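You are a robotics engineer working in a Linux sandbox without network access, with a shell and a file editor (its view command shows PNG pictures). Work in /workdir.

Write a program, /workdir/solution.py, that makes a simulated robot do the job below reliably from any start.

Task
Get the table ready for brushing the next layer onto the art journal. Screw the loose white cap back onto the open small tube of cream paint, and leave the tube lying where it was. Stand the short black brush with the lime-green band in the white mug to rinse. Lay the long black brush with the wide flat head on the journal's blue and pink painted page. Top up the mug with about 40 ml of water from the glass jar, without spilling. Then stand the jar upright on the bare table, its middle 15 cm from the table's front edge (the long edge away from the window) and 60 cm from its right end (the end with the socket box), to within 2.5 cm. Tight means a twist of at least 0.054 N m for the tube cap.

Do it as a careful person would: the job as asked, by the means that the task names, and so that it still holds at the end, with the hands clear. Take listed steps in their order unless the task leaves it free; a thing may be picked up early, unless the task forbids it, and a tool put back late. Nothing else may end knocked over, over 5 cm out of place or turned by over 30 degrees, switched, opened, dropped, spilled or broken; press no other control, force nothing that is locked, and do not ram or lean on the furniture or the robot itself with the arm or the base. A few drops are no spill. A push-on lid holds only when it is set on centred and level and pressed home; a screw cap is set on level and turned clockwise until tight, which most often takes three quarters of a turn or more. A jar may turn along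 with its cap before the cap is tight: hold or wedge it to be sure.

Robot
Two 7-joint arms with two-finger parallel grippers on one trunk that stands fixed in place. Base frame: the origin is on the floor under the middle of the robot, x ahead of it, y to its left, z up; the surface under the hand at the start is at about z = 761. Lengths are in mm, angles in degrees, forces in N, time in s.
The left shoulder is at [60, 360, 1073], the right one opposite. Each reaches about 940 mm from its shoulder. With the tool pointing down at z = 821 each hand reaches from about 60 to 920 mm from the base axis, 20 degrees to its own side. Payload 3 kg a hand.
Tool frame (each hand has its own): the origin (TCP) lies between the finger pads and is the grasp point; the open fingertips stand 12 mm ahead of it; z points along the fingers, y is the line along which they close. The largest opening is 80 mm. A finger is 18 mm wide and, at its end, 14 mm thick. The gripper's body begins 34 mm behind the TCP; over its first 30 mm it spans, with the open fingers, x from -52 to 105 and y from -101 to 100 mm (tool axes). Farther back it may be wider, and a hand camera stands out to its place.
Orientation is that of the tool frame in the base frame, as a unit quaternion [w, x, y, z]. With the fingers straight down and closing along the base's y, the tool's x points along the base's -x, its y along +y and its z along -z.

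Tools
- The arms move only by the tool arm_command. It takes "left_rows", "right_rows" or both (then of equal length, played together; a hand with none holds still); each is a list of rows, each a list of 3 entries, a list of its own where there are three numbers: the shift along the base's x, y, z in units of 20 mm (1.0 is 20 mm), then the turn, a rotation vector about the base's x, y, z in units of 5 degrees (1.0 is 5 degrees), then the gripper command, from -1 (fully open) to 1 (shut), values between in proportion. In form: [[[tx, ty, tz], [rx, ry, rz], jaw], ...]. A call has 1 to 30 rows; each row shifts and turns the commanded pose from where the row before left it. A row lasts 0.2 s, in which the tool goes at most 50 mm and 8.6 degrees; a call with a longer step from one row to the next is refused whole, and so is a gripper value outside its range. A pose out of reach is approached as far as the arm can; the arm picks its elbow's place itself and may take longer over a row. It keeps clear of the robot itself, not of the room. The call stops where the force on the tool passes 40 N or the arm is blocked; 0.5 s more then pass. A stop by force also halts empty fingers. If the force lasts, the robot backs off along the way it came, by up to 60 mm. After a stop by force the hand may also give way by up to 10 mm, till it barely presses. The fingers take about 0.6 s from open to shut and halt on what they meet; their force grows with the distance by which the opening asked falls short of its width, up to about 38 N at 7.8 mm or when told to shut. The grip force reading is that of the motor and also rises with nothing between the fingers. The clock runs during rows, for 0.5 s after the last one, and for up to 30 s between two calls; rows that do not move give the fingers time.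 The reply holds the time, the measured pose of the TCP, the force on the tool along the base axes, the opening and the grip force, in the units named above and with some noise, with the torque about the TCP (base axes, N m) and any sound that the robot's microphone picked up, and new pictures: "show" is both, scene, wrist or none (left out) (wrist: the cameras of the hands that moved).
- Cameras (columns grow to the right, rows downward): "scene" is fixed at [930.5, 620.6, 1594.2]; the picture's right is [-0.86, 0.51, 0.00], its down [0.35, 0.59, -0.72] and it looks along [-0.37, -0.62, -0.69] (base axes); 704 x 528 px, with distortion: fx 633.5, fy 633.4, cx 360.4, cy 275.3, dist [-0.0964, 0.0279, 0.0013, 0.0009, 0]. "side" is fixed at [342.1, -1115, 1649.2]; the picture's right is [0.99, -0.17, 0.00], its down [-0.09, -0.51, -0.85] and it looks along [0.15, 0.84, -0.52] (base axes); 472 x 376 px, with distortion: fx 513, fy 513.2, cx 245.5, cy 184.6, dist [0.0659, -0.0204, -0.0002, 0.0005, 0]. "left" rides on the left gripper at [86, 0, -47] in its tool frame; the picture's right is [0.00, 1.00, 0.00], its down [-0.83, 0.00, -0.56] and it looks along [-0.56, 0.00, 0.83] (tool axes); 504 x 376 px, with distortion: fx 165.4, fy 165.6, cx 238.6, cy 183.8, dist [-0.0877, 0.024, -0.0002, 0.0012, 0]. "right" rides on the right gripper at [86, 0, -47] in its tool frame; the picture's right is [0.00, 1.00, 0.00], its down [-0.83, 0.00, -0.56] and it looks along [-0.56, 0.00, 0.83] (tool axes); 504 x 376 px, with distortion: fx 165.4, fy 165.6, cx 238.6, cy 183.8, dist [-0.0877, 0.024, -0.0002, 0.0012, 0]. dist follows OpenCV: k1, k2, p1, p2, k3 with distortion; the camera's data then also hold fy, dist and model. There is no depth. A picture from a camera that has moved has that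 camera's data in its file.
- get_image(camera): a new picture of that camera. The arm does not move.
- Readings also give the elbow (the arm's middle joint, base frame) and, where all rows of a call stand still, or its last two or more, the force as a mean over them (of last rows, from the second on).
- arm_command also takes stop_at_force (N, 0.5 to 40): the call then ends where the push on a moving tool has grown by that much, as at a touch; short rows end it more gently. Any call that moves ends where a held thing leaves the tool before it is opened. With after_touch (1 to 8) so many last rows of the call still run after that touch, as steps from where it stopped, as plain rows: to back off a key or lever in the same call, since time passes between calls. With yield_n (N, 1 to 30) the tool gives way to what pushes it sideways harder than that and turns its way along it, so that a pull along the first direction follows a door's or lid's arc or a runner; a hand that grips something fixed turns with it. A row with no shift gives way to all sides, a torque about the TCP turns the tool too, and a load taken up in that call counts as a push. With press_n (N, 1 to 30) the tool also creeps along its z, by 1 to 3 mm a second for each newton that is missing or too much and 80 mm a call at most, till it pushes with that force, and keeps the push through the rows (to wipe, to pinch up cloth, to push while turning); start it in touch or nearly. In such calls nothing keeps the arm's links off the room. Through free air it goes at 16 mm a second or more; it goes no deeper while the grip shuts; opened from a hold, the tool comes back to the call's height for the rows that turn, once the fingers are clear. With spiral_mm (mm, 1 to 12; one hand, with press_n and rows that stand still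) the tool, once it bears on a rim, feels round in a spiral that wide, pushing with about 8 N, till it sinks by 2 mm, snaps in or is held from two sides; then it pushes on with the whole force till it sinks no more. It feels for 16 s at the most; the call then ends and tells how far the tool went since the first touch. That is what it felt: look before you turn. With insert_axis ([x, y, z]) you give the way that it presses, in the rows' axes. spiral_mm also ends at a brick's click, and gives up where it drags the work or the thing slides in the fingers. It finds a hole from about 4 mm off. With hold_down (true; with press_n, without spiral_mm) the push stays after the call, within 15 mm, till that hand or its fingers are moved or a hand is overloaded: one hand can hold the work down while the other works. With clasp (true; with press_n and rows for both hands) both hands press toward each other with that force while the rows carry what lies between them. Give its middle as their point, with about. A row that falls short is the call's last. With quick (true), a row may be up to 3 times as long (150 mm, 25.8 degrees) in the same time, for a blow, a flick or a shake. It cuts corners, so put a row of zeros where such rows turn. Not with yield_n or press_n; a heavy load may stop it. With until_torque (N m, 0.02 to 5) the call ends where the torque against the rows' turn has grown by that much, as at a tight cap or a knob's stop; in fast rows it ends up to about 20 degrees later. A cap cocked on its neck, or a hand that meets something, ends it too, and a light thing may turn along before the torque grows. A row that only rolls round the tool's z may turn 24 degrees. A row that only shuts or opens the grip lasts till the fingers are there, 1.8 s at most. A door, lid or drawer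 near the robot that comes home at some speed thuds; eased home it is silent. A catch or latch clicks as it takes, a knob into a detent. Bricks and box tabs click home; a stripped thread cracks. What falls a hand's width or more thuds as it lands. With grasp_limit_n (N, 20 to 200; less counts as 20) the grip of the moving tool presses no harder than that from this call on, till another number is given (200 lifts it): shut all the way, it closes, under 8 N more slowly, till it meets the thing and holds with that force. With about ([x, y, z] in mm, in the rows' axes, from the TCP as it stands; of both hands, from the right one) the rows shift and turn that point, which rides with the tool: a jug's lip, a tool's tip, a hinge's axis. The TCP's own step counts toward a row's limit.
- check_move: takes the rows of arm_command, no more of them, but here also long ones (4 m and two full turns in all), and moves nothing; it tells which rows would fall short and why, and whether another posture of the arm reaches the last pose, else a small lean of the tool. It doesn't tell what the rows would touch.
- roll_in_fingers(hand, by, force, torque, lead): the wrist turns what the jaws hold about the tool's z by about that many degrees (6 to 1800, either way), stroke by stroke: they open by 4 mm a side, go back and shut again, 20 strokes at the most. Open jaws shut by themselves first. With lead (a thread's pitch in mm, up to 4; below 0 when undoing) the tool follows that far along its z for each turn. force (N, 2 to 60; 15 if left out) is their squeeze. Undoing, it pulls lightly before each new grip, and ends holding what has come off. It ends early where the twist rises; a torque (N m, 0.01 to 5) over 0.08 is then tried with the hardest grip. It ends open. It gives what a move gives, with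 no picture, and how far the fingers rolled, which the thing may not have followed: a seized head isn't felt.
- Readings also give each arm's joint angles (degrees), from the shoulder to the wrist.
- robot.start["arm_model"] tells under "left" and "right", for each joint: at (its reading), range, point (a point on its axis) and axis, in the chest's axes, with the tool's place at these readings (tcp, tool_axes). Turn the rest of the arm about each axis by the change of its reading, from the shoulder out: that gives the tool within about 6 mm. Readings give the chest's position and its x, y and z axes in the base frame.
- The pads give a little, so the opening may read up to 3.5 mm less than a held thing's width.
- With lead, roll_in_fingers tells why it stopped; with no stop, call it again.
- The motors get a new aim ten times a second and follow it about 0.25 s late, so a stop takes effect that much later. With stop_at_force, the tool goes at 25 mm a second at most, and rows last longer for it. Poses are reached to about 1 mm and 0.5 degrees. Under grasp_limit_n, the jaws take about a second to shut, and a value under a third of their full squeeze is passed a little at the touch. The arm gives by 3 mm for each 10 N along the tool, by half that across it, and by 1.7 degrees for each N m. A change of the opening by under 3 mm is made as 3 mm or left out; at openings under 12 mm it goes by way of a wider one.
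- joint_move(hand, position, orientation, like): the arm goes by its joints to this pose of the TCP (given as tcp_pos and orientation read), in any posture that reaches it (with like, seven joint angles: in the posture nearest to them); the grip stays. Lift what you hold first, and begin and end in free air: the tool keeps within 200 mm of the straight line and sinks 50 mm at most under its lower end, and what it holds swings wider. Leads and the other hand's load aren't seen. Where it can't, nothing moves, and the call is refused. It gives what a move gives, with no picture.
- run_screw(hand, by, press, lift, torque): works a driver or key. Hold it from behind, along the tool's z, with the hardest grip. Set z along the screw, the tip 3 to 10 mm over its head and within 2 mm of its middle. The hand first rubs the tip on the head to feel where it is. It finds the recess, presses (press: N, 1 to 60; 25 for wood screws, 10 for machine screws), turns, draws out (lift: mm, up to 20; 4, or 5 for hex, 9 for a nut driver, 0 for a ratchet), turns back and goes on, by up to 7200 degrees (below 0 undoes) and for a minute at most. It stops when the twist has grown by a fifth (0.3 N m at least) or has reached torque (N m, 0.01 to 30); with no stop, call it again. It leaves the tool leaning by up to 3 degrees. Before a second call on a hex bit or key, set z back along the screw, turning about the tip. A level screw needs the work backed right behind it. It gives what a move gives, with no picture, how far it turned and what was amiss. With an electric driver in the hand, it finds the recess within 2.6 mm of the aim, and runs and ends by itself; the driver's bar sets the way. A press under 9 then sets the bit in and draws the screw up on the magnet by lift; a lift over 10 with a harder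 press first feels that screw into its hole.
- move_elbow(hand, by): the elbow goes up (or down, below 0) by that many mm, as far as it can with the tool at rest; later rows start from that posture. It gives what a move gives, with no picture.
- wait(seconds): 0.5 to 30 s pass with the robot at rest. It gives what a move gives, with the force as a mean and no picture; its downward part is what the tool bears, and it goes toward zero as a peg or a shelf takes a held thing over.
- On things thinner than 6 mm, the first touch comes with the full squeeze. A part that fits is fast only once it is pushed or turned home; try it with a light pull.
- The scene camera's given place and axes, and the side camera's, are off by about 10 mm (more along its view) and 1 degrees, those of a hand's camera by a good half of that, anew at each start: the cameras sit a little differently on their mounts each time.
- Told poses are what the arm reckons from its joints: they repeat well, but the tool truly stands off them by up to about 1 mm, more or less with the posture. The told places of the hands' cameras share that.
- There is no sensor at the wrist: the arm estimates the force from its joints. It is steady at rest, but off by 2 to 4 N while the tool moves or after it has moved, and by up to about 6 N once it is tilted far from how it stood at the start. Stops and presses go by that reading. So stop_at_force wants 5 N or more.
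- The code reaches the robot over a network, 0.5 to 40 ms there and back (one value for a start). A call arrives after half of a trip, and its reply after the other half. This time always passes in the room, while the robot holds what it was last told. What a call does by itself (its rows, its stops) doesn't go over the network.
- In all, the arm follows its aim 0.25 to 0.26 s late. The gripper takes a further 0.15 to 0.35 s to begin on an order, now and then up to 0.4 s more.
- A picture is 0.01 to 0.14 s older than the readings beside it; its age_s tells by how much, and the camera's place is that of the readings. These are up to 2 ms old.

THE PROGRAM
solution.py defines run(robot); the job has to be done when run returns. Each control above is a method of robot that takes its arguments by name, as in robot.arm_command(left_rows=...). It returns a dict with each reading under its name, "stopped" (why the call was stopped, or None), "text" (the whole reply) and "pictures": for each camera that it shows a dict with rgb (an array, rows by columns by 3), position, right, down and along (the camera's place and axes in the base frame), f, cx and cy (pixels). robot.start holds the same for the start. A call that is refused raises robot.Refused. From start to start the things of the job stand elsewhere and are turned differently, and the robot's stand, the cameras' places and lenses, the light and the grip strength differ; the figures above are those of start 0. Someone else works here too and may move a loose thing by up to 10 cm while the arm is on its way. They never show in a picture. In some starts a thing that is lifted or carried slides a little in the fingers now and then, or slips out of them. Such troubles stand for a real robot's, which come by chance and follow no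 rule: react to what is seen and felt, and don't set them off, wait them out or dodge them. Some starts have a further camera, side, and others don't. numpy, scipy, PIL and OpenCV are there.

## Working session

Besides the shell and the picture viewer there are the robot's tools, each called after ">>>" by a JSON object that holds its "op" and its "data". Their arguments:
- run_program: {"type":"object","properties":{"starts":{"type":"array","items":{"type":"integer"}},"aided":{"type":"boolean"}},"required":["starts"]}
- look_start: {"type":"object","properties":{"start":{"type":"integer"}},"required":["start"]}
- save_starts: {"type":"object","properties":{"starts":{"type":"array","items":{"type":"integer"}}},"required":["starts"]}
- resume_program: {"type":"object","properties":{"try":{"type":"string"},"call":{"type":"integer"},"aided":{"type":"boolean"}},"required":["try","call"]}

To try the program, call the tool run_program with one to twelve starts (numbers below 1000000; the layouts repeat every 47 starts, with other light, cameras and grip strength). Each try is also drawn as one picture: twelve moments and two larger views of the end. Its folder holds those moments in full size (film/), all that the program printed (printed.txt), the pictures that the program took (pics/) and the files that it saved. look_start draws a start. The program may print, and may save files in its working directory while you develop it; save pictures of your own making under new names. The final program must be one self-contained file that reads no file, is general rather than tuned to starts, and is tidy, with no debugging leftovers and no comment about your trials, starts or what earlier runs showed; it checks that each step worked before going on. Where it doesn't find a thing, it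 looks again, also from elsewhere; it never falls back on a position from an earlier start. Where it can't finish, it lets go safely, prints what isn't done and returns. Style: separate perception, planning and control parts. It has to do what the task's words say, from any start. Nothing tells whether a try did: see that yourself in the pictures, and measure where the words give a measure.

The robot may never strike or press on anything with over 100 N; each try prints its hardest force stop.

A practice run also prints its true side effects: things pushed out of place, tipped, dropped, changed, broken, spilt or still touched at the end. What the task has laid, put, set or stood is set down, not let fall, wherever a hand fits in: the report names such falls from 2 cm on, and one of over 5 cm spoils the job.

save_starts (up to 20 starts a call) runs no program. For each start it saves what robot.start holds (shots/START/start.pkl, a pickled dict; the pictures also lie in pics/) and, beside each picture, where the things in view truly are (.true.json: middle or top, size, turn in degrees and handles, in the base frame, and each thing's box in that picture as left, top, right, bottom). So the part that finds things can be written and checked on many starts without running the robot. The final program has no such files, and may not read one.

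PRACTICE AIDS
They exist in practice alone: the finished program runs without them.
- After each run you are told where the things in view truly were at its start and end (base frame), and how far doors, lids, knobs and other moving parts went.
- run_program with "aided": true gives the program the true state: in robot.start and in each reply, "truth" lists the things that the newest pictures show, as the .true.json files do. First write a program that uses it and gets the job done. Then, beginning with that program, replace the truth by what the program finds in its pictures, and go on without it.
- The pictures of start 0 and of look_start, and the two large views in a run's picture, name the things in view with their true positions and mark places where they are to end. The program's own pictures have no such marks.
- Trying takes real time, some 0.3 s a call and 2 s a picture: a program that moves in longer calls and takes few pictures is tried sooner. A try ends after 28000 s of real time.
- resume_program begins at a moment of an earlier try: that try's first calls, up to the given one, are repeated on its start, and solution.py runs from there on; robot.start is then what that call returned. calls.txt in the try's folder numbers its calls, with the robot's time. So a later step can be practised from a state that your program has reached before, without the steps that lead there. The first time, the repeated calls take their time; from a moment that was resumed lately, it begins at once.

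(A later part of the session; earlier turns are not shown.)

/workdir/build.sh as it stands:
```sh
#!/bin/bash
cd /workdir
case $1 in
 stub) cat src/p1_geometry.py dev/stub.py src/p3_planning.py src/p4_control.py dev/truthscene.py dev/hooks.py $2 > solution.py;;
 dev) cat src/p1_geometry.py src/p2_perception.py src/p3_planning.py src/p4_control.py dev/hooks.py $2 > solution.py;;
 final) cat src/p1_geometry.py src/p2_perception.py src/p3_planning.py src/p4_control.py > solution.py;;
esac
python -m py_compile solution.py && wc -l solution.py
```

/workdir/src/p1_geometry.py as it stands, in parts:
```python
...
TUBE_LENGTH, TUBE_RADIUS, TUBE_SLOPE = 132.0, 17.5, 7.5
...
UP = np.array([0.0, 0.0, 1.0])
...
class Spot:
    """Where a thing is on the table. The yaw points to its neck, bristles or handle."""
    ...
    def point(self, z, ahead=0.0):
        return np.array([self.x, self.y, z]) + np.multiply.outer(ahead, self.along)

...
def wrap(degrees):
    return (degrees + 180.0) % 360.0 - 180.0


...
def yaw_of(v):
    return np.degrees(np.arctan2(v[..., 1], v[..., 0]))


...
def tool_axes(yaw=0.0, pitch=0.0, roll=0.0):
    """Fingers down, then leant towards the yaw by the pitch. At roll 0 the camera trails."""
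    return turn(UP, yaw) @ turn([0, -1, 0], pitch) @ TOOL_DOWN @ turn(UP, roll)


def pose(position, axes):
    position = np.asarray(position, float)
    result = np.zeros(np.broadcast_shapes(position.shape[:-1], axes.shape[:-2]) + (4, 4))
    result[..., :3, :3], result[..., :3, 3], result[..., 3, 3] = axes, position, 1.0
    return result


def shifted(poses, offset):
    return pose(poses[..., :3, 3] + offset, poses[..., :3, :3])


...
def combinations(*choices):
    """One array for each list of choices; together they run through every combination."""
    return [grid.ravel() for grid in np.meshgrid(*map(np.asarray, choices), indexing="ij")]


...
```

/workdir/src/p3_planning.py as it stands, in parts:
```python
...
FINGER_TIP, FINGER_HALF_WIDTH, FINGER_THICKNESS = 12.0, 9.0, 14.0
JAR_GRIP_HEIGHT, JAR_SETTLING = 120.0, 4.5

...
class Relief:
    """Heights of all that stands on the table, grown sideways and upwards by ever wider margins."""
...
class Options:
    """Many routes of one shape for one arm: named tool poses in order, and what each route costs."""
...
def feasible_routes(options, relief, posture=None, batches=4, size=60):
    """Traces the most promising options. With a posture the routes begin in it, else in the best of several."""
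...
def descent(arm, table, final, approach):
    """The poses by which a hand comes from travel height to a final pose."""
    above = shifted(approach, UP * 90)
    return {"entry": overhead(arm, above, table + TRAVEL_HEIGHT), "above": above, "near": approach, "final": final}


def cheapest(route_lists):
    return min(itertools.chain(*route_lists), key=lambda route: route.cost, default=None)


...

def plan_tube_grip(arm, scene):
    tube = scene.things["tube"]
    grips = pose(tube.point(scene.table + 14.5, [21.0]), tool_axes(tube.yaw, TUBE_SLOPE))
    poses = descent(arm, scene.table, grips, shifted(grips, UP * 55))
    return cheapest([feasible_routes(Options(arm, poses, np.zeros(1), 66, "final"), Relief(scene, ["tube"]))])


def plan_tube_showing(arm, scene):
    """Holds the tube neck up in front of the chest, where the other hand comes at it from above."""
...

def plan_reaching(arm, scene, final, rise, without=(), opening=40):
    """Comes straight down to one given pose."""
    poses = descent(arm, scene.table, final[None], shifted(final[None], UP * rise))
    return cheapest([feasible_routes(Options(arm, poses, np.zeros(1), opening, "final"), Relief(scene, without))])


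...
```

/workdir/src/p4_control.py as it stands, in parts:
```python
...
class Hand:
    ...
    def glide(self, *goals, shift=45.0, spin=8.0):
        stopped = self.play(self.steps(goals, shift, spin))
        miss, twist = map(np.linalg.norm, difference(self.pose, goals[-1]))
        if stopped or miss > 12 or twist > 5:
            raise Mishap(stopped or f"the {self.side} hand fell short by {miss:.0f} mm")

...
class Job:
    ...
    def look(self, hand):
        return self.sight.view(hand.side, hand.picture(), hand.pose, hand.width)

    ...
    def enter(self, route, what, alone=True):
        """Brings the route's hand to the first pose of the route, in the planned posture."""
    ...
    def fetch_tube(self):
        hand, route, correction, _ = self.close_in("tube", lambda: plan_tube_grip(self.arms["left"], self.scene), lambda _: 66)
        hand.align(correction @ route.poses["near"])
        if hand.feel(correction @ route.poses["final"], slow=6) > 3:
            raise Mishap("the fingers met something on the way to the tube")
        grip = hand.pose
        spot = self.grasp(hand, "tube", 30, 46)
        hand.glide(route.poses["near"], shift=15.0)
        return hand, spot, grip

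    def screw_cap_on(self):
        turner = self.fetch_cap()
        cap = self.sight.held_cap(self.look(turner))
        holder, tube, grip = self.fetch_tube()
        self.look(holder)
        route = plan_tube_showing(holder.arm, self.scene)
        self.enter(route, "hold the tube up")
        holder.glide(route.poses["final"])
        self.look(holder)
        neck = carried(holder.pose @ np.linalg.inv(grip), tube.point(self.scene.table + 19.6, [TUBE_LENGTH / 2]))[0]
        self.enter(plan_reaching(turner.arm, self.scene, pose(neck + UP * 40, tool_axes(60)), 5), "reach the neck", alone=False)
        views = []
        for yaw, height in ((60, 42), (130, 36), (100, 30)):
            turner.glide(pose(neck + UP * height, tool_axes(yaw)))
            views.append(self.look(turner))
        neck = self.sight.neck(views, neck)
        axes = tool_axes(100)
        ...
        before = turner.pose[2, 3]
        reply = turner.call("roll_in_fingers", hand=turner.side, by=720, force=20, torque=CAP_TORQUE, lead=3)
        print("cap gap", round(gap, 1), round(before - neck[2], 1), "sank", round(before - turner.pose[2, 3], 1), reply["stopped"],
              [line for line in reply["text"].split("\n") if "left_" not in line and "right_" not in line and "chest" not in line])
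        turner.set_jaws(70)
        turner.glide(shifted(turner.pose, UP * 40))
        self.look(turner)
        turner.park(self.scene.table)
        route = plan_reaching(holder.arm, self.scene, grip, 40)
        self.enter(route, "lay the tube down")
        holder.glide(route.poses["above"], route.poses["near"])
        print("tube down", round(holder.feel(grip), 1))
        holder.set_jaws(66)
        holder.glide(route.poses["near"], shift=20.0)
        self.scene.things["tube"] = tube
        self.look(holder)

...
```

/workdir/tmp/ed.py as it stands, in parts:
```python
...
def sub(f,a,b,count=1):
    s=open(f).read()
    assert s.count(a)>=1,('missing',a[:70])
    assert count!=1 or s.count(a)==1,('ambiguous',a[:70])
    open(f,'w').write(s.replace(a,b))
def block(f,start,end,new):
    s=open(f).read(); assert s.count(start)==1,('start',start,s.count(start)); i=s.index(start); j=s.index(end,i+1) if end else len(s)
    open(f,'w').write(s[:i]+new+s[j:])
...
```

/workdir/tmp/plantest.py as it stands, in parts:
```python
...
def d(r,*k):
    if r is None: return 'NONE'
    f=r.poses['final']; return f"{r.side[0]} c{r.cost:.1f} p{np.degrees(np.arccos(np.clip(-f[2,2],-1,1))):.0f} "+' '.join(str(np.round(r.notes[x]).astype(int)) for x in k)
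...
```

```bash
cd /workdir; cat dev/stub.py dev/truthscene.py dev/hooks.py dev/cam.py tmp/lg.py tmp/ed.py tmp/tab.py tmp/plantest.py; cat tmp/c3.py
```

```text
class Sight:
    def __init__(s,scene): s.scene=scene
    def view(s,side,pic,pose_,width): return pic
    def take_in(s,views):
        sc=truth_scene(list(TRUTH.values())); s.scene.__dict__.update(sc.__dict__)
    def follow(s,name,views):
        for n,sp in spots_from_truth(list(TRUTH.values())).items():
            if n in s.scene.things or n==name: s.scene.things[n]=sp
        return True
    def held_cap(s,view):
        c=[t for t in TRUTH.values() if t['name']=='tube cap' and 33<t['size'][0]<40 and t['size'][2]<25][0]
        r=carried(np.linalg.inv(JOB[0].hands['right'].pose),np.array([c['centre']]))[0]; print('cap in hand',r.round(1)); return r
    def neck(s,views,guess):
        t=TRUTH['small cream paint tube']; n=np.array(t['centre'])+UP*66; print('neck',n,guess.round(1),t['tilt']); return n
    def standing_brush(s,views,guess):
        t=TRUTH['lime-banded brush']; print('standing',t['centre'],t['yaw'],t['tilt'],'planned',guess.mean(0).round()); return guess
    def water_level(s,views): return 62.
def spots_from_truth(T):
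    S={}
    for t in T:
        n=t['name']; c=t.get('centre')
        if n=='small cream paint tube': S['tube']=Spot(c[0],c[1],t['yaw']+90)
        elif n=='tube cap' and 33<t['size'][0]<40 and t['size'][2]<25: S['cap']=Spot(c[0],c[1])
        elif n in('lime-banded brush','wide flat brush'):
            p=np.array(c)+heading(t['yaw'])*(5.5 if 'lime' in n else 8); S['short brush' if 'lime' in n else 'long brush']=Spot(p[0],p[1],t['yaw'])
        elif n=='rinsing mug':
            p=np.array(c)-heading(t['yaw']+90)*16.5; S['mug']=Spot(p[0],p[1],t['yaw']+90)
        elif n=='water jar': S['jar']=Spot(c[0],c[1])
        elif n=='art journal': S['page']=Spot(c[0],c[1],t['yaw']+90)
    return S
def truth_clutter(dx,dy):
    r=Relief(Scene()); o=np.array([dx,dy,0.])
    r.add_rod(np.array([640,-375,55.])+o,np.array([845,-367,55.])+o,27)
    for a,b in (([610,278,15],[780,300,36]),([610,340,15],[780,340,36]),([745,258,36],[880,255,15])): r.add_rod(np.array(a)+o,np.array(b)+o,26)
    r.add_rod(np.array([645,210,22.])+o,np.array([695,210,22.])+o,22)
    return r.height[::2,::2].copy()
def truth_scene(T):
    S=spots_from_truth(T); dx,dy=round((S['page'].x-667)/50)*50,round((S['page'].y-122)/50)*50
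    S.setdefault('cap',Spot(400+dx,40+dy)); S.setdefault('tube',Spot(430+dx,180+dy))
    return Scene(761.,S,truth_clutter(dx,dy),None,Spot(365+dx,-150+dy))


# ---- development hooks
import pickle,sys,time,traceback
TRUTH={}; LOOKS=[]; JOB=[]; NCALL=[0]; LOG=[]
WATCH=('small cream paint tube','lime-banded brush','wide flat brush','rinsing mug','water jar','art journal','cap')
class Spy:
    def __init__(s,robot):
        s.r=robot; s.start=robot.start; s.Refused=robot.Refused; s.note(robot.start)
    def note(s,r):
        for t in r.get('truth') or []:
            n=t['name']
            if n=='tube cap': n='cap' if 33<max(t['size'])<40 and min(t['size'])>17 and sorted(t['size'])[1]>33 else 'othercap'
            o=TRUTH.get(n)
            if o and n in WATCH and JOB and np.linalg.norm(np.subtract(o['centre'],t['centre']))>12:
                d=[np.round(h.pose[:3,3]-o['centre']) for h in JOB[0].hands.values()]
                if all(np.linalg.norm(x)>30 or h.jaw<1 for x,h in zip(d,JOB[0].hands.values())) and all(h.jaw<1 for h in JOB[0].hands.values()): print('  MOVED',n,o['centre'],o['yaw'],'->',t['centre'],t['yaw'],'call',NCALL[0],'hands',*d)
            TRUTH[n]=t
    def __getattr__(s,n):
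        f=getattr(s.r,n)
        def g(**k):
            NCALL[0]+=1; r=f(**k); s.note(r)
            LOG.append((NCALL[0],n,{a:b for a,b in k.items() if 'rows' not in a},{a:b for a,b in r.items() if a not in('pictures',)}))
            for l in r['text'].split('\n'):
                if any(w in l for w in('sound','hear','thud','click','crack')): print('  SOUND',NCALL[0],l[:150])
            if r.get('stopped') and 'stop_at_force' not in k: print('  STOP',NCALL[0],n,r['stopped'])
            if n=='get_image':
                fr=sys._getframe(); names=[]
                while fr: names.append(fr.f_code.co_name); fr=fr.f_back
                names=[x for x in names if x not in('g','picture','look','<listcomp>','<lambda>')]
                h=JOB[0].hands.get(k['camera'])
                LOOKS.append(dict(call=NCALL[0],side=k['camera'],pic=r['pictures'][k['camera']],truth=r.get('truth'),where=names[:names.index('run')][::-1] if 'run' in names else names,
                    poses={a:b.pose for a,b in JOB[0].hands.items()},pose=h.pose if h else None,width=h.width if h else None,t=JOB[0].hands['left'].readings['t'],things=dict((a,(b.x,b.y,b.yaw)) for a,b in JOB[0].scene.things.items())))
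            return r
        return g
_init=Job.__init__
def _i(self,robot): _init(self,robot); JOB.append(self)
Job.__init__=_i
_run=run
def run(robot):
    t0=time.process_time()
    try: _run(Spy(robot))
    except Exception: traceback.print_exc(limit=-3,file=sys.stdout)
    finally:
        pickle.dump(LOOKS,open('looks.pkl','wb')); pickle.dump(LOG,open('log.pkl','wb')); print('cpu',round(time.process_time()-t0))
import numpy as np, cv2
from scipy.spatial.transform import Rotation as Rot
from scipy.optimize import least_squares
class View:
    def __init__(s,pic,fix=None):
        s.rgb=pic['rgb']; s.pic=pic
        s.K=np.array([[pic['f'],0,pic['cx']],[0,pic.get('fy',pic['f']),pic['cy']],[0,0,1.]]); s.dist=np.array(pic.get('dist',np.zeros(5)),float)
        s.R0=Rot.from_matrix(np.array([pic['right'],pic['down'],pic['along']]).T).as_matrix(); s.p0=np.array(pic['position'],float)
        s.setfix(np.zeros(6) if fix is None else fix)
    def setfix(s,x):
        s.R=s.R0@Rot.from_rotvec(np.radians(x[3:6])).as_matrix(); s.p=s.p0+s.R0@x[:3]
    def project(s,P):
        c=(np.asarray(P,float)-s.p)@s.R; z=np.maximum(c[...,2],1e-6); x,y=c[...,0]/z,c[...,1]/z
        r2=x*x+y*y; k1,k2,p1,p2,k3=s.dist; bad=(c[...,2]<1)|(r2>6); r2=np.minimum(r2,6); f=1+r2*(k1+r2*(k2+r2*k3))
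        u=s.K[0,0]*(x*f+2*p1*x*y+p2*(r2+2*x*x))+s.K[0,2]; v=s.K[1,1]*(y*f+p1*(r2+2*y*y)+2*p2*x*y)+s.K[1,2]
        return np.where(bad[...,None],-1e4,np.stack([u,v],-1))
    def rays(s,uv):
        uv=np.asarray(uv,float); n=cv2.undistortPointsIter(uv.reshape(-1,1,2),s.K,s.dist,None,None,(3,40,1e-9)).reshape(uv.shape)
        return np.concatenate([n,np.ones(uv.shape[:-1]+(1,))],-1)@s.R.T
    def plane(s,uv,z):
        d=s.rays(uv); return s.p+d*((z-s.p[2])/d[...,2])[...,None]
    def sample(s,P,img=None):
        uv=s.project(P).astype(np.float32); img=s.rgb if img is None else img
        sh=uv.shape[:-1]; u=uv.reshape(-1,sh[-1],2)
        out=cv2.remap(img,u[...,0],u[...,1],cv2.INTER_CUBIC)
        return out.reshape(sh+img.shape[2:]),uv
    def ortho(s,x0,x1,y0,y1,z,res):
        X,Y=np.meshgrid(np.arange(x1,x0,-res),np.arange(y1,y0,-res),indexing='ij'); P=np.stack([X,Y,X*0+z],-1)
        im,uv=s.sample(P); h,w=s.rgb.shape[:2]
        ok=(uv[...,0]>2)&(uv[...,0]<w-3)&(uv[...,1]>2)&(uv[...,1]<h-3)
        if s.K[0,0]<300: ok&=(uv[...,1]<230)|((uv[...,1]<300)&((uv[...,0]<60)|(uv[...,0]>410)))
        return im,ok,P
def matches(a,b,z,win):
    res=max(.6,min(a.p[2],b.p[2])-z)/200 if False else max(a.p[2]-z,b.p[2]-z)/200
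    c=(a.p+b.p)/2; S=260*res
    box=(c[0]-S,c[0]+S,c[1]-S,c[1]+S,z,res)
    G=[]
    for v in (a,b):
        im,ok,P=v.ortho(*box); g=im.astype(np.float32); g=np.log(g+20); g=cv2.GaussianBlur(g,(0,0),.8)-cv2.GaussianBlur(g,(0,0),5)
        ok&=np.linalg.norm(P[...,:2]-v.p[:2],axis=-1)<1.5*(v.p[2]-z)
        G.append((g,ok))
    r=9; w=int(win/res)+2
    m=cv2.erode((G[0][1]&G[1][1]).astype(np.uint8),np.ones((2*r+5,2*r+5)))
    m[:r+w+1]=0;m[-r-w-1:]=0;m[:,:r+w+1]=0;m[:,-r-w-1:]=0
    pts=cv2.goodFeaturesToTrack(G[0][0][...,1].copy(),150,.003,10,mask=m,blockSize=7)
    A=[];B=[]
    for x,y in ([] if pts is None else pts[:,0].astype(int)):
        c=cv2.matchTemplate(G[1][0][y-r-w:y+r+w+1,x-r-w:x+r+w+1],G[0][0][y-r:y+r+1,x-r:x+r+1],cv2.TM_CCOEFF_NORMED)
        i,j=np.unravel_index(c.argmax(),c.shape)
        if c[i,j]<.75 or min(i,j)==0 or max(i,j)==2*w: continue
        di=(c[i-1,j]-c[i+1,j])/(2*(c[i-1,j]-2*c[i,j]+c[i+1,j])); dj=(c[i,j-1]-c[i,j+1])/(2*(c[i,j-1]-2*c[i,j]+c[i,j+1]))
        A.append(P[y,x]); B.append(P[y,x]-res*np.array([i+di-w,j+dj-w,0]))
    if len(A)<5: return None
    return a.project(np.array(A)),b.project(np.array(B)),res
def calibrate(views,z=761.,verbose=False):
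    x=np.zeros(7); x[6]=z
    for win in (25,6,4):
        for v in views: v.setfix(x)
        M=[(a,b,m) for i,a in enumerate(views) for b in views[i+1:] for m in [matches(a,b,x[6],win)] if m]
        def f(x):
            for v in views: v.setfix(x)
            return np.concatenate([((a.plane(m[0],x[6])-b.plane(m[1],x[6]))[:,:2]/m[2]).ravel() for a,b,m in M]+[x[:3]/6,x[3:6]/.6,[(x[6]-z)/3]])
        x=least_squares(f,x,loss='cauchy',f_scale=1 if win>10 else .4).x
        if verbose: print(x.round(2),sum(len(m[0]) for _,_,m in M),np.median(abs(f(x))).round(2))
    for v in views: v.setfix(x)
    return x
import pickle,sys,glob,numpy as np
sys.path.insert(0,'/workdir/tmp')
from mont import mont
def rundir(n): return glob.glob(f'/workdir/runs/{int(n):03d}_*')[0]
def looks(n): return pickle.load(open(rundir(n)+'/looks.pkl','rb'))
def log(n,a=0,b=9999,side='left',thing=None):
    for c,name,k,r in pickle.load(open(rundir(n)+'/log.pkl','rb')):
        if a<=c<=b and name!='get_image':
            t=[(x['centre'],x['yaw'],x['tilt']) for x in r.get('truth') or [] if thing and thing in x['name'] and 'tilt' in x]
            print(c,name[:7],r.get('t'),r.get(side+'_tcp_pos'),'w',r.get(side+'_grip_width'),r.get(side+'_grip_force'),'F',r.get(side+'_ft_force'),(r.get('stopped') or '')[:50],*t)
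def sheet(n,sel,cols=3,scale=1,crop=None,out='/workdir/tmp/m1.png'):
    L=looks(n); L=[L[i] for i in sel] if not callable(sel) else [l for l in L if sel(l)]
    mont([np.ascontiguousarray(l['pic']['rgb'][:,:,::-1]) for l in L],cols,out,scale,crop,[f"{l['call']} {l['side'][0]} {l['where'][-1]}" for l in L])
import sys
def sub(f,a,b,count=1):
    s=open(f).read()
    assert s.count(a)>=1,('missing',a[:70])
    assert count!=1 or s.count(a)==1,('ambiguous',a[:70])
    open(f,'w').write(s.replace(a,b))
def block(f,start,end,new):
    s=open(f).read(); assert s.count(start)==1,('start',start,s.count(start)); i=s.index(start); j=s.index(end,i+1) if end else len(s)
    open(f,'w').write(s[:i]+new+s[j:])
G,V,P,C=['/workdir/src/'+n for n in('p1_geometry.py','p2_perception.py','p3_planning.py','p4_control.py')]
import json,glob,pickle,numpy as np,os
names=set()
def truth(i):
    T={}
    for f in glob.glob(f'/workdir/shots/{i}/pics/*.true.json'):
        for t in json.load(open(f))['things']: T[t['name']]=t
    return T
if __name__=='__main__':
  for i in sorted(int(x) for x in os.listdir('/workdir/shots')):
    T=truth(i); names|=set(T)
    s=f'{i:2d} '
    for n,a in [('small cream paint tube','tube'),('lime-banded brush','lime'),('wide flat brush','wide'),('rinsing mug','mug'),('water jar','jar'),('art journal','jrn'),('table front','tab')]:
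        t=T.get(n)
        if t is None: s+=a+' None | '; continue
        c=t.get('centre',t.get('top'))
        s+=f"{a} {c[0]:4.0f},{c[1]:4.0f},{c[2]:3.0f} y{t['yaw']:4.0f}|"
    print(s)
  print(names)
  for i in sorted(int(x) for x in os.listdir('/workdir/shots')):
    d=pickle.load(open(f'/workdir/shots/{i}/start.pkl','rb'))
    T=truth(i)
    print(i,list(d['pictures']),d['pictures']['scene']['position'],d['pictures']['scene']['f'],d['pictures']['left']['f'],d['left_tcp_pos'],d['right_tcp_pos'],d['chest position'],T['water jar']['size'],T['rinsing mug']['size'],T['small cream paint tube']['size'])
import sys,time,pickle,json,glob
for f in ('src/p1_geometry.py','src/p3_planning.py','dev/truthscene.py'): exec(compile(open('/workdir/'+f).read(),f,'exec'))
def load(i):
    S=pickle.load(open(f'/workdir/shots/{i}/start.pkl','rb'))
    T=[t for f in glob.glob(f'/workdir/shots/{i}/pics/*.true.json') for t in json.load(open(f))['things']]
    chest=pose(S['chest position'],np.eye(3))
    return truth_scene(T),{s:Arm(S['arm_model'][s],chest,s) for s in SIDES}
def d(r,*k):
    if r is None: return 'NONE'
    f=r.poses['final']; return f"{r.side[0]} c{r.cost:.1f} p{np.degrees(np.arccos(np.clip(-f[2,2],-1,1))):.0f} "+' '.join(str(np.round(r.notes[x]).astype(int)) for x in k)
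if __name__=='__main__':
  for i in map(int,sys.argv[1:]):
    sc,arms=load(i); t0=time.time(); o=[]
    o.append(d(plan_cap_grip(arms['right'],sc))); o.append(d(plan_tube_grip(arms['left'],sc))); o.append(d(plan_tube_showing(arms['left'],sc)))
    t1=time.time(); az=rate_leaning_sides(arms,sc); t2=time.time()
    rel=Relief(sc,['short brush'])
    g=plan_brush_grip(arms,sc,'short brush',[152.,140,162],lambda s:abs(s-152)/15,lambda a,h:plan_standing(a,sc,h,az,rel)); o.append('lime '+d(g,'shape'))
    if not g:
        g=plan_brush_grip(arms,sc,'short brush',[90.,70,50,30,110,130,150],lambda s:(abs(s-90)/40)**2,lambda a,h:plan_laying_aside(a,sc,h),(0,30,-30,45,-45,60,-60)); o.append('aside '+d(g,'shape')+(f" skew {wrap(yaw_of(g.poses['final'][:3,1])-sc.things['short brush'].yaw-90):.0f}" if g else ''))
        sc.things['short brush']=Spot(sc.jar_goal.x+40,sc.jar_goal.y,0); rel=Relief(sc,['short brush'])
        g=plan_brush_grip(arms,sc,'short brush',[152.,140,162],lambda s:abs(s-152)/15,lambda a,h:plan_standing(a,sc,h,az,rel)); o.append('lime '+d(g,'shape'))
    if g:
        s=plan_standing(arms[g.side],sc,g.notes['held'],az); o.append(d(s,'azimuth','lean')+f" az{az[int(s.notes['azimuth']/30)]:.1f}"); sc.standing_brush=s.notes['ends']
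    sc.things.pop('short brush'); t3=time.time()
    g=plan_brush_grip(arms,sc,'long brush',[110.,85,135,60,160,185],lambda s:(abs(s-110)/35)**2,lambda a,h:plan_laying_on_page(a,sc,h)); o.append('wide '+d(g,'shape'))
    sc.things.pop('long brush'); t4=time.time()
    p=plan_pouring(arms,sc,(48.,62.,80.)); o.append('pour '+d(p,"direction","aside"))
    print(i,' | '.join(o),np.diff([t0,t1,t2,t3,t4,time.time()]).round(),flush=True)
import sys; sys.path.insert(0,'/workdir/dev')
from cam import *; from v import *
np.set_printoptions(suppress=True,precision=3,linewidth=200)
r='../runs/006_start21/'
for s in 'ab':
    views=[View(ld(r+f'cal{i}{s}.pkl')[1]) for i in range(5)]
    x0=calibrate(views,verbose=True)
for i in range(5):
    a=ld(r+f'cal{i}a.pkl')[1]; b=ld(r+f'cal{i}b.pkl')[1]
    g=[cv2.cvtColor(p['rgb'],cv2.COLOR_RGB2GRAY)[20:220,100:400].astype(np.float32) for p in (a,b)]
    print(a['position']-b['position'],a['along']-b['along'],a['age_s'],cv2.phaseCorrelate(*g)[0])
views+=[View(ld(r+f'lev{i}.pkl')[1]) for i in range(3)]
for v in views: v.setfix(x0)
M=[(a,b,m) for i,a in enumerate(views) for b in views[i+1:] for m in [matches(a,b,x0[6],6)] if m]
K0=views[0].K.copy(); d0=views[0].dist.copy()
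def f(x,intr,per):
    for i,v in enumerate(views):
        v.K=K0.copy(); v.dist=d0.copy()
        if intr: v.K[0,0]+=x[7];v.K[1,1]+=x[8];v.K[0,2]+=x[9];v.K[1,2]+=x[10]; v.dist[:4]+=x[11:15]/100
        v.setfix(x[:6]+(x[15+6*i:21+6*i] if per else 0))
    e=np.concatenate([((a.plane(m[0],x[6])-b.plane(m[1],x[6]))[:,:2]/m[2]).ravel() for a,b,m in M])
    e=np.sign(e)*np.sqrt(np.log1p((e/.4)**2))
    return np.concatenate([e,x[:3]/10,x[3:6]/1,[(x[6]-761)/.3],x[7:15]/10,x[15:]*np.tile([1,1,1,5,5,5],8)])
for intr,per in [(0,0),(1,0),(0,1),(1,1)]:
    x=np.zeros(15+48); x[:7]=x0
    x=least_squares(f,x,args=(intr,per),max_nfev=40).x
    print(intr,per,np.median(abs(f(x,intr,per)[:-63]))*.4,x[:15]); 
    if per: print(x[15:].reshape(-1,6))
```

View /workdir/start0/pics/000_scene.png

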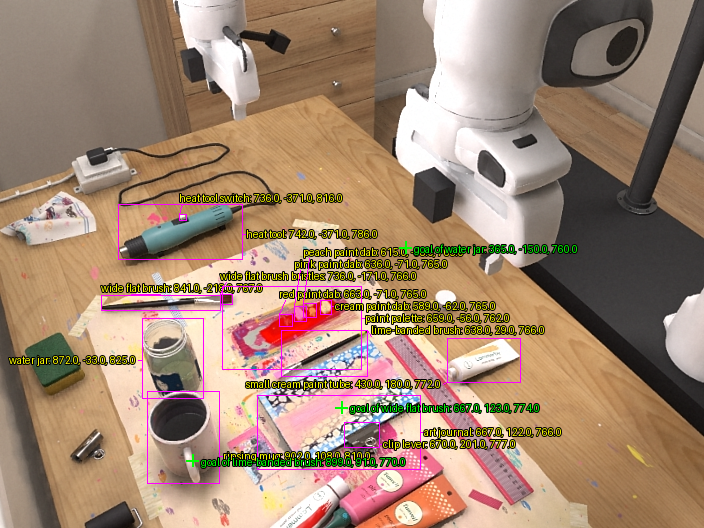

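```bash
cd /workdir; cat > tmp/e.py <<'EOF'
import sys; sys.path.insert(0,'/workdir/tmp')
from ed import *
block(P,'def plan_tube_grip','def plan_reaching','''def tube_transfer(start, end, way):
    """Two poses between a hold of the lying tube and one of the upright tube; way is the whole turn about the vertical."""
    yaw = yaw_of(start[:, :3, 1]) - 90
    return [pose((start + share * (end - start))[:, :3, 3] * [1, 1, 0] + UP * height[:, None], tool_axes(yaw + share * way, pitch))
            for share, pitch, height in ((0.45, TUBE_SLOPE, start[:, 2, 3] + 15), (0.8, 45.0, end[:, 2, 3] - 10))]


def tube_grip(scene, tube):
    return pose(tube.point(scene.table + 14.5, TUBE_GRIP_AHEAD), tool_axes(tube.yaw, TUBE_SLOPE))


def tube_options(arm, scene, tube):
    """Ways to take the tube from this spot and hold it neck up over the bare table, the fingers towards the other arm."""
    x, y, height, yaw, round_about = combinations([60.0, 20, 100], [0.0, 60, 120, -60], [150.0, 175, 200, 240], [-90.0, -75, -105], [0, 1])
    shown = pose(np.stack([scene.jar_goal.x + x, y, scene.table + height], -1), tool_axes(yaw, 90))
    grips = np.tile(tube_grip(scene, tube), (len(x), 1, 1))
    way = wrap(yaw - tube.yaw)
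    way = way - 360 * np.sign(way) * round_about
    poses = descent(arm, scene.table, grips, shifted(grips, UP * 55))
    poses["lifted"] = poses["near"]
    poses["turned"], poses["tipped"] = tube_transfer(poses["lifted"], shown, way)
    poses["shown"] = shown
    cost = np.abs(x - 60) / 80 + np.abs(y - 40) / 150 + (height - 150) / 60 + np.abs(yaw + 90) / 30 + np.abs(way) / 180
    load = np.tile([[TUBE_GRIP_AHEAD + TUBE_LENGTH / 2, y, 0] for y in (-26, 0, 26)], (len(x), 1, 1))
    return Options(arm, poses, np.where(np.abs(way) < 300, cost, np.inf), 66, "final", load, ("lifted", "turned", "tipped", "shown"))


def plan_tube_grip(arm, scene, tube):
    return cheapest([feasible_routes(tube_options(arm, scene, tube), Relief(scene, ["tube"]))])


''')
sub(P,'JAR_GRIP_HEIGHT, JAR_SETTLING = 120.0, 4.5','TUBE_GRIP_AHEAD = 18.0\nJAR_GRIP_HEIGHT, JAR_SETTLING = 120.0, 0.0')
sub(C,'lambda: plan_tube_grip(self.arms["left"], self.scene), lambda _: 66)','lambda: plan_tube_grip(self.arms["left"], self.scene, self.scene.things["tube"]), lambda _: 66)')
sub(C,'''        hand.glide(route.poses["near"], shift=15.0)
        return hand, spot, grip''','''        hand.glide(route.poses["near"], shift=12.0)
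        return hand, spot, grip, route''')
sub(C,'''        holder, tube, grip = self.fetch_tube()
        self.look(holder)
        route = plan_tube_showing(holder.arm, self.scene)
        self.enter(route, "hold the tube up")
        holder.glide(route.poses["final"])
''','''        holder, tube, grip, route = self.fetch_tube()
        self.look(holder)
        holder.glide(*(route.poses[name] for name in ("turned", "tipped", "shown")), shift=15.0, spin=5.0)
''')
sub(C,'''        route = plan_reaching(holder.arm, self.scene, grip, 40)
        self.enter(route, "lay the tube down")
        holder.glide(route.poses["above"], route.poses["near"])
''','''        holder.glide(route.poses["tipped"], route.poses["turned"], shifted(grip, UP * 40), shift=15.0, spin=5.0)
        self.look(holder)
''')
sub('/workdir/tmp/plantest.py',"o.append(d(plan_tube_grip(arms['left'],sc))); o.append(d(plan_tube_showing(arms['left'],sc)))","r=plan_tube_grip(arms['left'],sc,sc.things['tube']); o.append(d(r)+str(r.poses['shown'][:3,3].round()))")
EOF
python tmp/e.py; export OMP_NUM_THREADS=1 OPENBLAS_NUM_THREADS=1; cat > tmp/t1.py <<'EOF'
exec(open('/workdir/tmp/plantest.py').read().split("if __name__")[0])
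for i in range(0,34,3):
    sc,arms=load(i); t=sc.things['tube']; o=[]
    for yaw in (0,90,150,180,-120):
        t0=time.time(); r=plan_tube_grip(arms['left'],sc,Spot(t.x,t.y,yaw)); o.append(d(r)+(str(r.poses['shown'][:3,3].round()) if r else '')+f'{time.time()-t0:.1f}')
    print(i,round(t.x),round(t.y),*o)
EOF
python tmp/t1.py
```

```text
0 430 180 l c0.6 p8 [425.  60. 911.]0.8 l c2.2 p8 [425. 120. 911.]0.6 l c0.8 p8 [425.  60. 911.]0.7 l c0.6 p8 [425.  60. 911.]0.8 l c0.3 p8 [425.  60. 911.]0.5
3 430 180 l c0.6 p8 [425.  60. 911.]0.8 l c2.2 p8 [425. 120. 911.]0.6 l c0.8 p8 [425.  60. 911.]0.7 l c0.6 p8 [425.  60. 911.]0.8 l c0.3 p8 [425.  60. 911.]0.5
6 480 80 l c0.8 p8 [475.  60. 911.]0.7 l c2.7 p8 [475.  60. 911.]0.6 l c0.8 p8 [475.  60. 911.]0.7 l c0.6 p8 [475.  60. 911.]0.7 l c0.3 p8 [475.  60. 911.]0.5
9 480 130 l c0.6 p8 [475.  60. 911.]0.7 l c2.6 p8 [475.  60. 911.]0.6 l c0.8 p8 [475.  60. 911.]0.7 l c0.6 p8 [475.  60. 911.]0.7 l c0.3 p8 [475.  60. 911.]0.5
12 430 80 l c1.0 p8 [425. 120. 911.]0.9 l c2.4 p8 [425.  60. 911.]0.6 l c0.8 p8 [425.  60. 911.]0.7 l c0.6 p8 [425.  60. 911.]0.7 l c0.3 p8 [425.  60. 911.]0.5
15 430 180 l c0.6 p8 [425.  60. 911.]0.8 l c2.2 p8 [425. 120. 911.]0.6 l c0.8 p8 [425.  60. 911.]0.7 l c0.6 p8 [425.  60. 911.]0.8 l c0.3 p8 [425.  60. 911.]0.6
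18 480 80 l c0.8 p8 [475.  60. 911.]0.8 l c2.7 p8 [475.  60. 911.]0.6 l c0.8 p8 [475.  60. 911.]0.6 l c0.6 p8 [475.  60. 911.]0.8 l c0.3 p8 [475.  60. 911.]0.5
21 430 180 l c0.6 p8 [425.  60. 911.]0.7 l c2.2 p8 [425. 120. 911.]0.5 l c0.8 p8 [425.  60. 911.]0.6 l c0.6 p8 [425.  60. 911.]0.7 l c0.3 p8 [425.  60. 911.]0.5
24 480 130 l c0.6 p8 [475.  60. 911.]0.7 l c2.6 p8 [475.  60. 911.]0.5 l c0.8 p8 [475.  60. 911.]0.6 l c0.6 p8 [475.  60. 911.]0.7 l c0.3 p8 [475.  60. 911.]0.5
27 430 180 l c0.6 p8 [425.  60. 911.]0.7 l c2.2 p8 [425. 120. 911.]0.5 l c0.8 p8 [425.  60. 911.]0.6 l c0.6 p8 [425.  60. 911.]0.7 l c0.3 p8 [425.  60. 911.]0.5
30 430 380 l c0.8 p8 [425.  60. 911.]0.7 l c1.9 p8 [465.  60. 911.]0.4 l c1.2 p8 [425. 120. 911.]0.5 l c0.6 p8 [425.  60. 911.]0.6 l c0.3 p8 [425.  60. 911.]0.5
33 480 130 l c0.6 p8 [475.  60. 911.]0.7 l c2.6 p8 [475.  60. 911.]0.5 l c0.8 p8 [475.  60. 911.]0.6 l c0.6 p8 [475.  60. 911.]0.7 l c0.3 p8 [475.  60. 911.]0.5
```

```bash
cd /workdir; ./build.sh stub
```

```text
1217 solution.py
```

>>> {"op": "run_program", "data": {"starts": [0,21], "aided": true}}

```text
start 0: the program ran to its end; ended at 382 s after 222 calls; force stops 0; side effects: jar tipped; jar is still touched; picture: runs/010_start0/film.png
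truly, at the start (base frame, mm): small cream paint tube middle [430.0, 180.0, 772.0], turned -90.0 degrees; lime-banded brush middle [638.0, 29.0, 766.0], turned 1.0 degrees; rinsing mug middle [902.0, 108.0, 810.0], turned -10.0 degrees; wide flat brush middle [841.0, -218.0, 767.0], turned 156.0 degrees; art journal middle [667.0, 122.0, 766.0], turned -89.0 degrees; water jar middle [872.0, -33.0, 825.0], turned 26.0 degrees; table front top [345.0, 100.0, 760.0], turned -90.0 degrees; heat tool switch middle [736.0, -371.0, 816.0], slid to 0.0 (shut 0.0, open 12.0); wide flat brush bristles middle [736.0, -171.0, 766.0], turned to 0.1 degrees (shut -45.0, open 45.0); heat tool middle [742.0, -371.0, 786.0], turned 2.0 degrees; red paint dab middle [663.0, -71.0, 765.0], slid to -0.0 (shut 0.0, open 1.0); pink paint dab middle [636.0, -71.0, 765.0], slid to -0.0 (shut 0.0, open 1.0); peach paint dab middle [615.0, -68.0, 765.0], slid to -0.0 (shut 0.0, open 1.0); paint palette middle [659.0, -56.0, 762.0], turned -92.0 degrees; cream paint dab middle [589.0, -62.0, 765.0], slid to -0.0 (shut 0.0, open 1.0); clip lever middle [670.0, 201.0, 777.0], turned to -1.5 degrees (shut -31.0, open 30.0)
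truly, at the end (base frame, mm): small cream paint tube middle [431.0, 179.0, 772.0], turned -90.0 degrees; lime-banded brush middle [920.0, 102.0, 843.0], turned -156.0 degrees; rinsing mug middle [903.0, 111.0, 810.0], turned -9.0 degrees; wide flat brush middle [661.0, 118.0, 777.0], turned 28.0 degrees; art journal middle [667.0, 122.0, 766.0], turned -89.0 degrees; water jar middle [888.0, 13.0, 867.0], turned 85.0 degrees; table front top [345.0, 100.0, 760.0], turned -90.0 degrees; plastic scraper card middle [818.0, 142.0, 761.0], turned -83.0 degrees; bulldog clip middle [1028.0, 12.0, 768.0], turned -60.0 degrees; clip lever middle [1034.0, 2.0, 773.0], turned to -31.0 degrees (shut -31.0, open 30.0); wide flat brush bristles middle [762.0, 172.0, 776.0], turned to 0.1 degrees (shut -45.0, open 45.0); roller middle [1035.0, 145.0, 776.0], turned to -0.0 degrees (shut 0.0, open 360.0); painted page middle [667.0, 122.0, 771.0], turned to -0.0 degrees (shut 0.0, open 180.0); small red paint tube middle [808.0, 270.0, 770.0], turned 100.0 degrees; rubber brayer middle [1030.0, 219.0, 771.0], turned -86.0 degrees; tube cap middle [743.0, 258.0, 779.0], turned 100.0 degrees
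truly, parts that move: heat tool switch slides from 0 (shut) to 12 (open) mm: 0 at the start, 0 to 0 on the way, 0 at the end; wide flat brush bristles turns from -45 (shut) to 45 (open) degrees: 0.1 at the start, 0.1 to 0.1 on the way, 0.1 at the end; red paint dab slides from 0 (shut) to 1 (open) mm: -0 at the start, -0 to -0 on the way, -0 at the end; pink paint dab slides from 0 (shut) to 1 (open) mm: -0 at the start, -0 to -0 on the way, -0 at the end; peach paint dab slides from 0 (shut) to 1 (open) mm: -0 at the start, -0 to -0 on the way, -0 at the end; cream paint dab slides from 0 (shut) to 1 (open) mm: -0 at the start, -0 to -0 on the way, -0 at the end; clip lever turns from -31 (shut) to 30 (open) degrees: -1.5 at the start, -31 to -1.4 on the way, -31 at the end; painted page turns from 0 (shut) to 180 (open) degrees: -0 at the start, -0 to -0 on the way, -0 at the end
cap in hand [ 0.6 -0.8  4.8]
neck [425.  60. 959.] [425.6  60.1 958.7] 0
  STOP 99 roll_in_fingers the twist at the wrist rose to the torque asked for
cap gap 8.6 7.4 sank 3.2 the twist at the wrist rose to the torque asked for ['t: 182.8', 'fingers rolled: 451.0', 'strokes: 5', 'stopped: the twist at the wrist rose to the torque asked for']
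tube down 0.3
short brush left [152.   0.   0.   0.   0.] gap 8.6 [-0.  1.  0.]
short brush left [152.   0.   0.   0.   0.] gap 1.5 [-0.  1.  0.]
width 4.6
stand 30.0 31.0 -0.1 4.6
standing [919.0, 99.0, 843.0] -157.0 53 planned [915. 101. 846.]
long brush right [110.   0.   0.   0.   0.] gap -0.3 [ 0.  0. -0.]
width 10.6
laid 0.1 10.6
Traceback (most recent call last):
  File "solution.py", line 1121, in pour_and_set_jar
    poses = tipped_jar(scene, route.notes["direction"], np.array(tilts[1:]), route.notes["aside"]) @ in_jar
            ~~~~~~~~~~^^^^^^^^^^^^^^^^^^^^^^^^^^^^^^^^^^^^^^^^^^^^^^^^^^^^^^^^^^^^^^^^^^^^^^^^^^^^
  File "solution.py", line 660, in tipped_jar
    lip = scene.things["mug"].point(scene.table + MUG_HEIGHT + height) - back * heading(direction)
          ~~~~~~~~~~~~~~~~~~~~~~~~~^^^^^^^^^^^^^^^^^^^^^^^^^^^^^^^^^^^
  File "solution.py", line 51, in point
    return np.array([self.x, self.y, z]) + np.multiply.outer(ahead, self.along)
           ~~~~~~~~^^^^^^^^^^^^^^^^^^^^^
ValueError: setting an array element with a sequence. The requested array has an inhomogeneous shape after 1 dimensions. The detected shape was (3,) + inhomogeneous part.
cpu 18

start 21: the program ran to its end; ended at 261 s after 141 calls; force stops 0; side effects: none; picture: runs/010_start21/film.png
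truly, at the start (base frame, mm): small cream paint tube middle [430.0, 180.0, 772.0], turned -90.0 degrees; lime-banded brush middle [638.0, 29.0, 766.0], turned 1.0 degrees; rinsing mug middle [833.0, 5.0, 810.0], turned -100.0 degrees; wide flat brush middle [708.0, -253.0, 767.0], turned -2.0 degrees; art journal middle [667.0, 122.0, 766.0], turned -89.0 degrees; water jar middle [805.0, -147.0, 825.0], turned 10.0 degrees; table front top [345.0, 100.0, 760.0], turned -90.0 degrees; heat tool switch middle [736.0, -371.0, 816.0], slid to 0.0 (shut 0.0, open 12.0); clip lever middle [670.0, 201.0, 777.0], turned to -1.5 degrees (shut -31.0, open 30.0); large pink paint tube middle [682.0, 287.0, 774.0], turned -82.0 degrees; heat tool middle [742.0, -371.0, 786.0], turned 2.0 degrees; bulldog clip middle [669.0, 210.0, 769.0], turned -89.0 degrees; large peach paint tube middle [686.0, 340.0, 774.0], turned -90.0 degrees; tube cap middle [743.0, 258.0, 779.0], turned 100.0 degrees; pink grid ruler middle [524.0, 229.0, 762.0], turned -91.0 degrees; ribbon offcut middle [573.0, 371.0, 762.0], its own corners [[555.0, 388.0, 762.0], [579.0, 349.0, 762.0], [591.0, 355.0, 762.0], [568.0, 393.0, 762.0]], 100% lying open
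truly, at the end (base frame, mm): small cream paint tube middle [430.0, 180.0, 772.0], turned -90.0 degrees; lime-banded brush middle [638.0, 29.0, 766.0], turned 3.0 degrees; rinsing mug middle [833.0, 5.0, 810.0], turned -100.0 degrees; wide flat brush middle [708.0, -253.0, 767.0], turned -2.0 degrees; art journal middle [668.0, 122.0, 766.0], turned -89.0 degrees; water jar middle [805.0, -147.0, 825.0], turned 10.0 degrees; table front top [345.0, 100.0, 760.0], turned -90.0 degrees; cream paint dab middle [589.0, -62.0, 765.0], slid to -0.0 (shut 0.0, open 1.0); peach paint dab middle [615.0, -68.0, 765.0], slid to -0.0 (shut 0.0, open 1.0); pink paint dab middle [637.0, -71.0, 765.0], slid to -0.0 (shut 0.0, open 1.0); paint palette middle [659.0, -57.0, 762.0], turned -92.0 degrees; red paint dab middle [663.0, -72.0, 765.0], slid to -0.0 (shut 0.0, open 1.0); painted page middle [668.0, 123.0, 771.0], turned to -0.0 degrees (shut 0.0, open 180.0); lime-banded brush bristles middle [725.0, 33.0, 765.0], turned to 0.1 degrees (shut -45.0, open 45.0); tube cap middle [496.0, 179.0, 781.0], turned 75.0 degrees; clip lever middle [670.0, 201.0, 777.0], turned to -1.5 degrees (shut -31.0, open 30.0)
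truly, parts that move: heat tool switch slides from 0 (shut) to 12 (open) mm: 0 at the start, 0 to 0 on the way, 0 at the end; clip lever turns from -31 (shut) to 30 (open) degrees: -1.5 at the start, -1.5 to -1.4 on the way, -1.5 at the end; painted page turns from 0 (shut) to 180 (open) degrees: -0 at the start, -0 to -0 on the way, -0 at the end; cream paint dab slides from 0 (shut) to 1 (open) mm: -0 at the start, -0 to -0 on the way, -0 at the end; lime-banded brush bristles turns from -45 (shut) to 45 (open) degrees: 0.1 at the start, 0.1 to 0.1 on the way, 0.1 at the end; peach paint dab slides from 0 (shut) to 1 (open) mm: -0 at the start, -0 to -0 on the way, -0 at the end; pink paint dab slides from 0 (shut) to 1 (open) mm: -0 at the start, -0 to -0 on the way, -0 at the end; red paint dab slides from 0 (shut) to 1 (open) mm: -0 at the start, -0 to -0 on the way, -0 at the end
cap in hand [0.4 0.3 4.4]
neck [426.  59. 959.] [426.7  57.9 958.9] 1
  STOP 96 roll_in_fingers the twist at the wrist rose to the torque asked for
cap gap 7.5 6.4 sank 3.2 the twist at the wrist rose to the torque asked for ['t: 182.0', 'fingers rolled: 462.0', 'strokes: 5', 'stopped: the twist at the wrist rose to the torque asked for']
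tube down 0.6
short brush left [152.   0.   0.   0.   0.] gap 8.5 [-0.  1.  0.]
short brush left [152.   0.   0.   0.   0.] gap 8.7 [-0.  1.  0.]
short brush left [152.   0.   0.   0.   0.] gap 1.9 [-0.  1.  0.]
short brush left [152.   0.   0.   0.   0.] gap 1.9 [-0.  1.  0.]
not done: stand_short_brush the fingers did not get down beside the short brush
cpu 18
```

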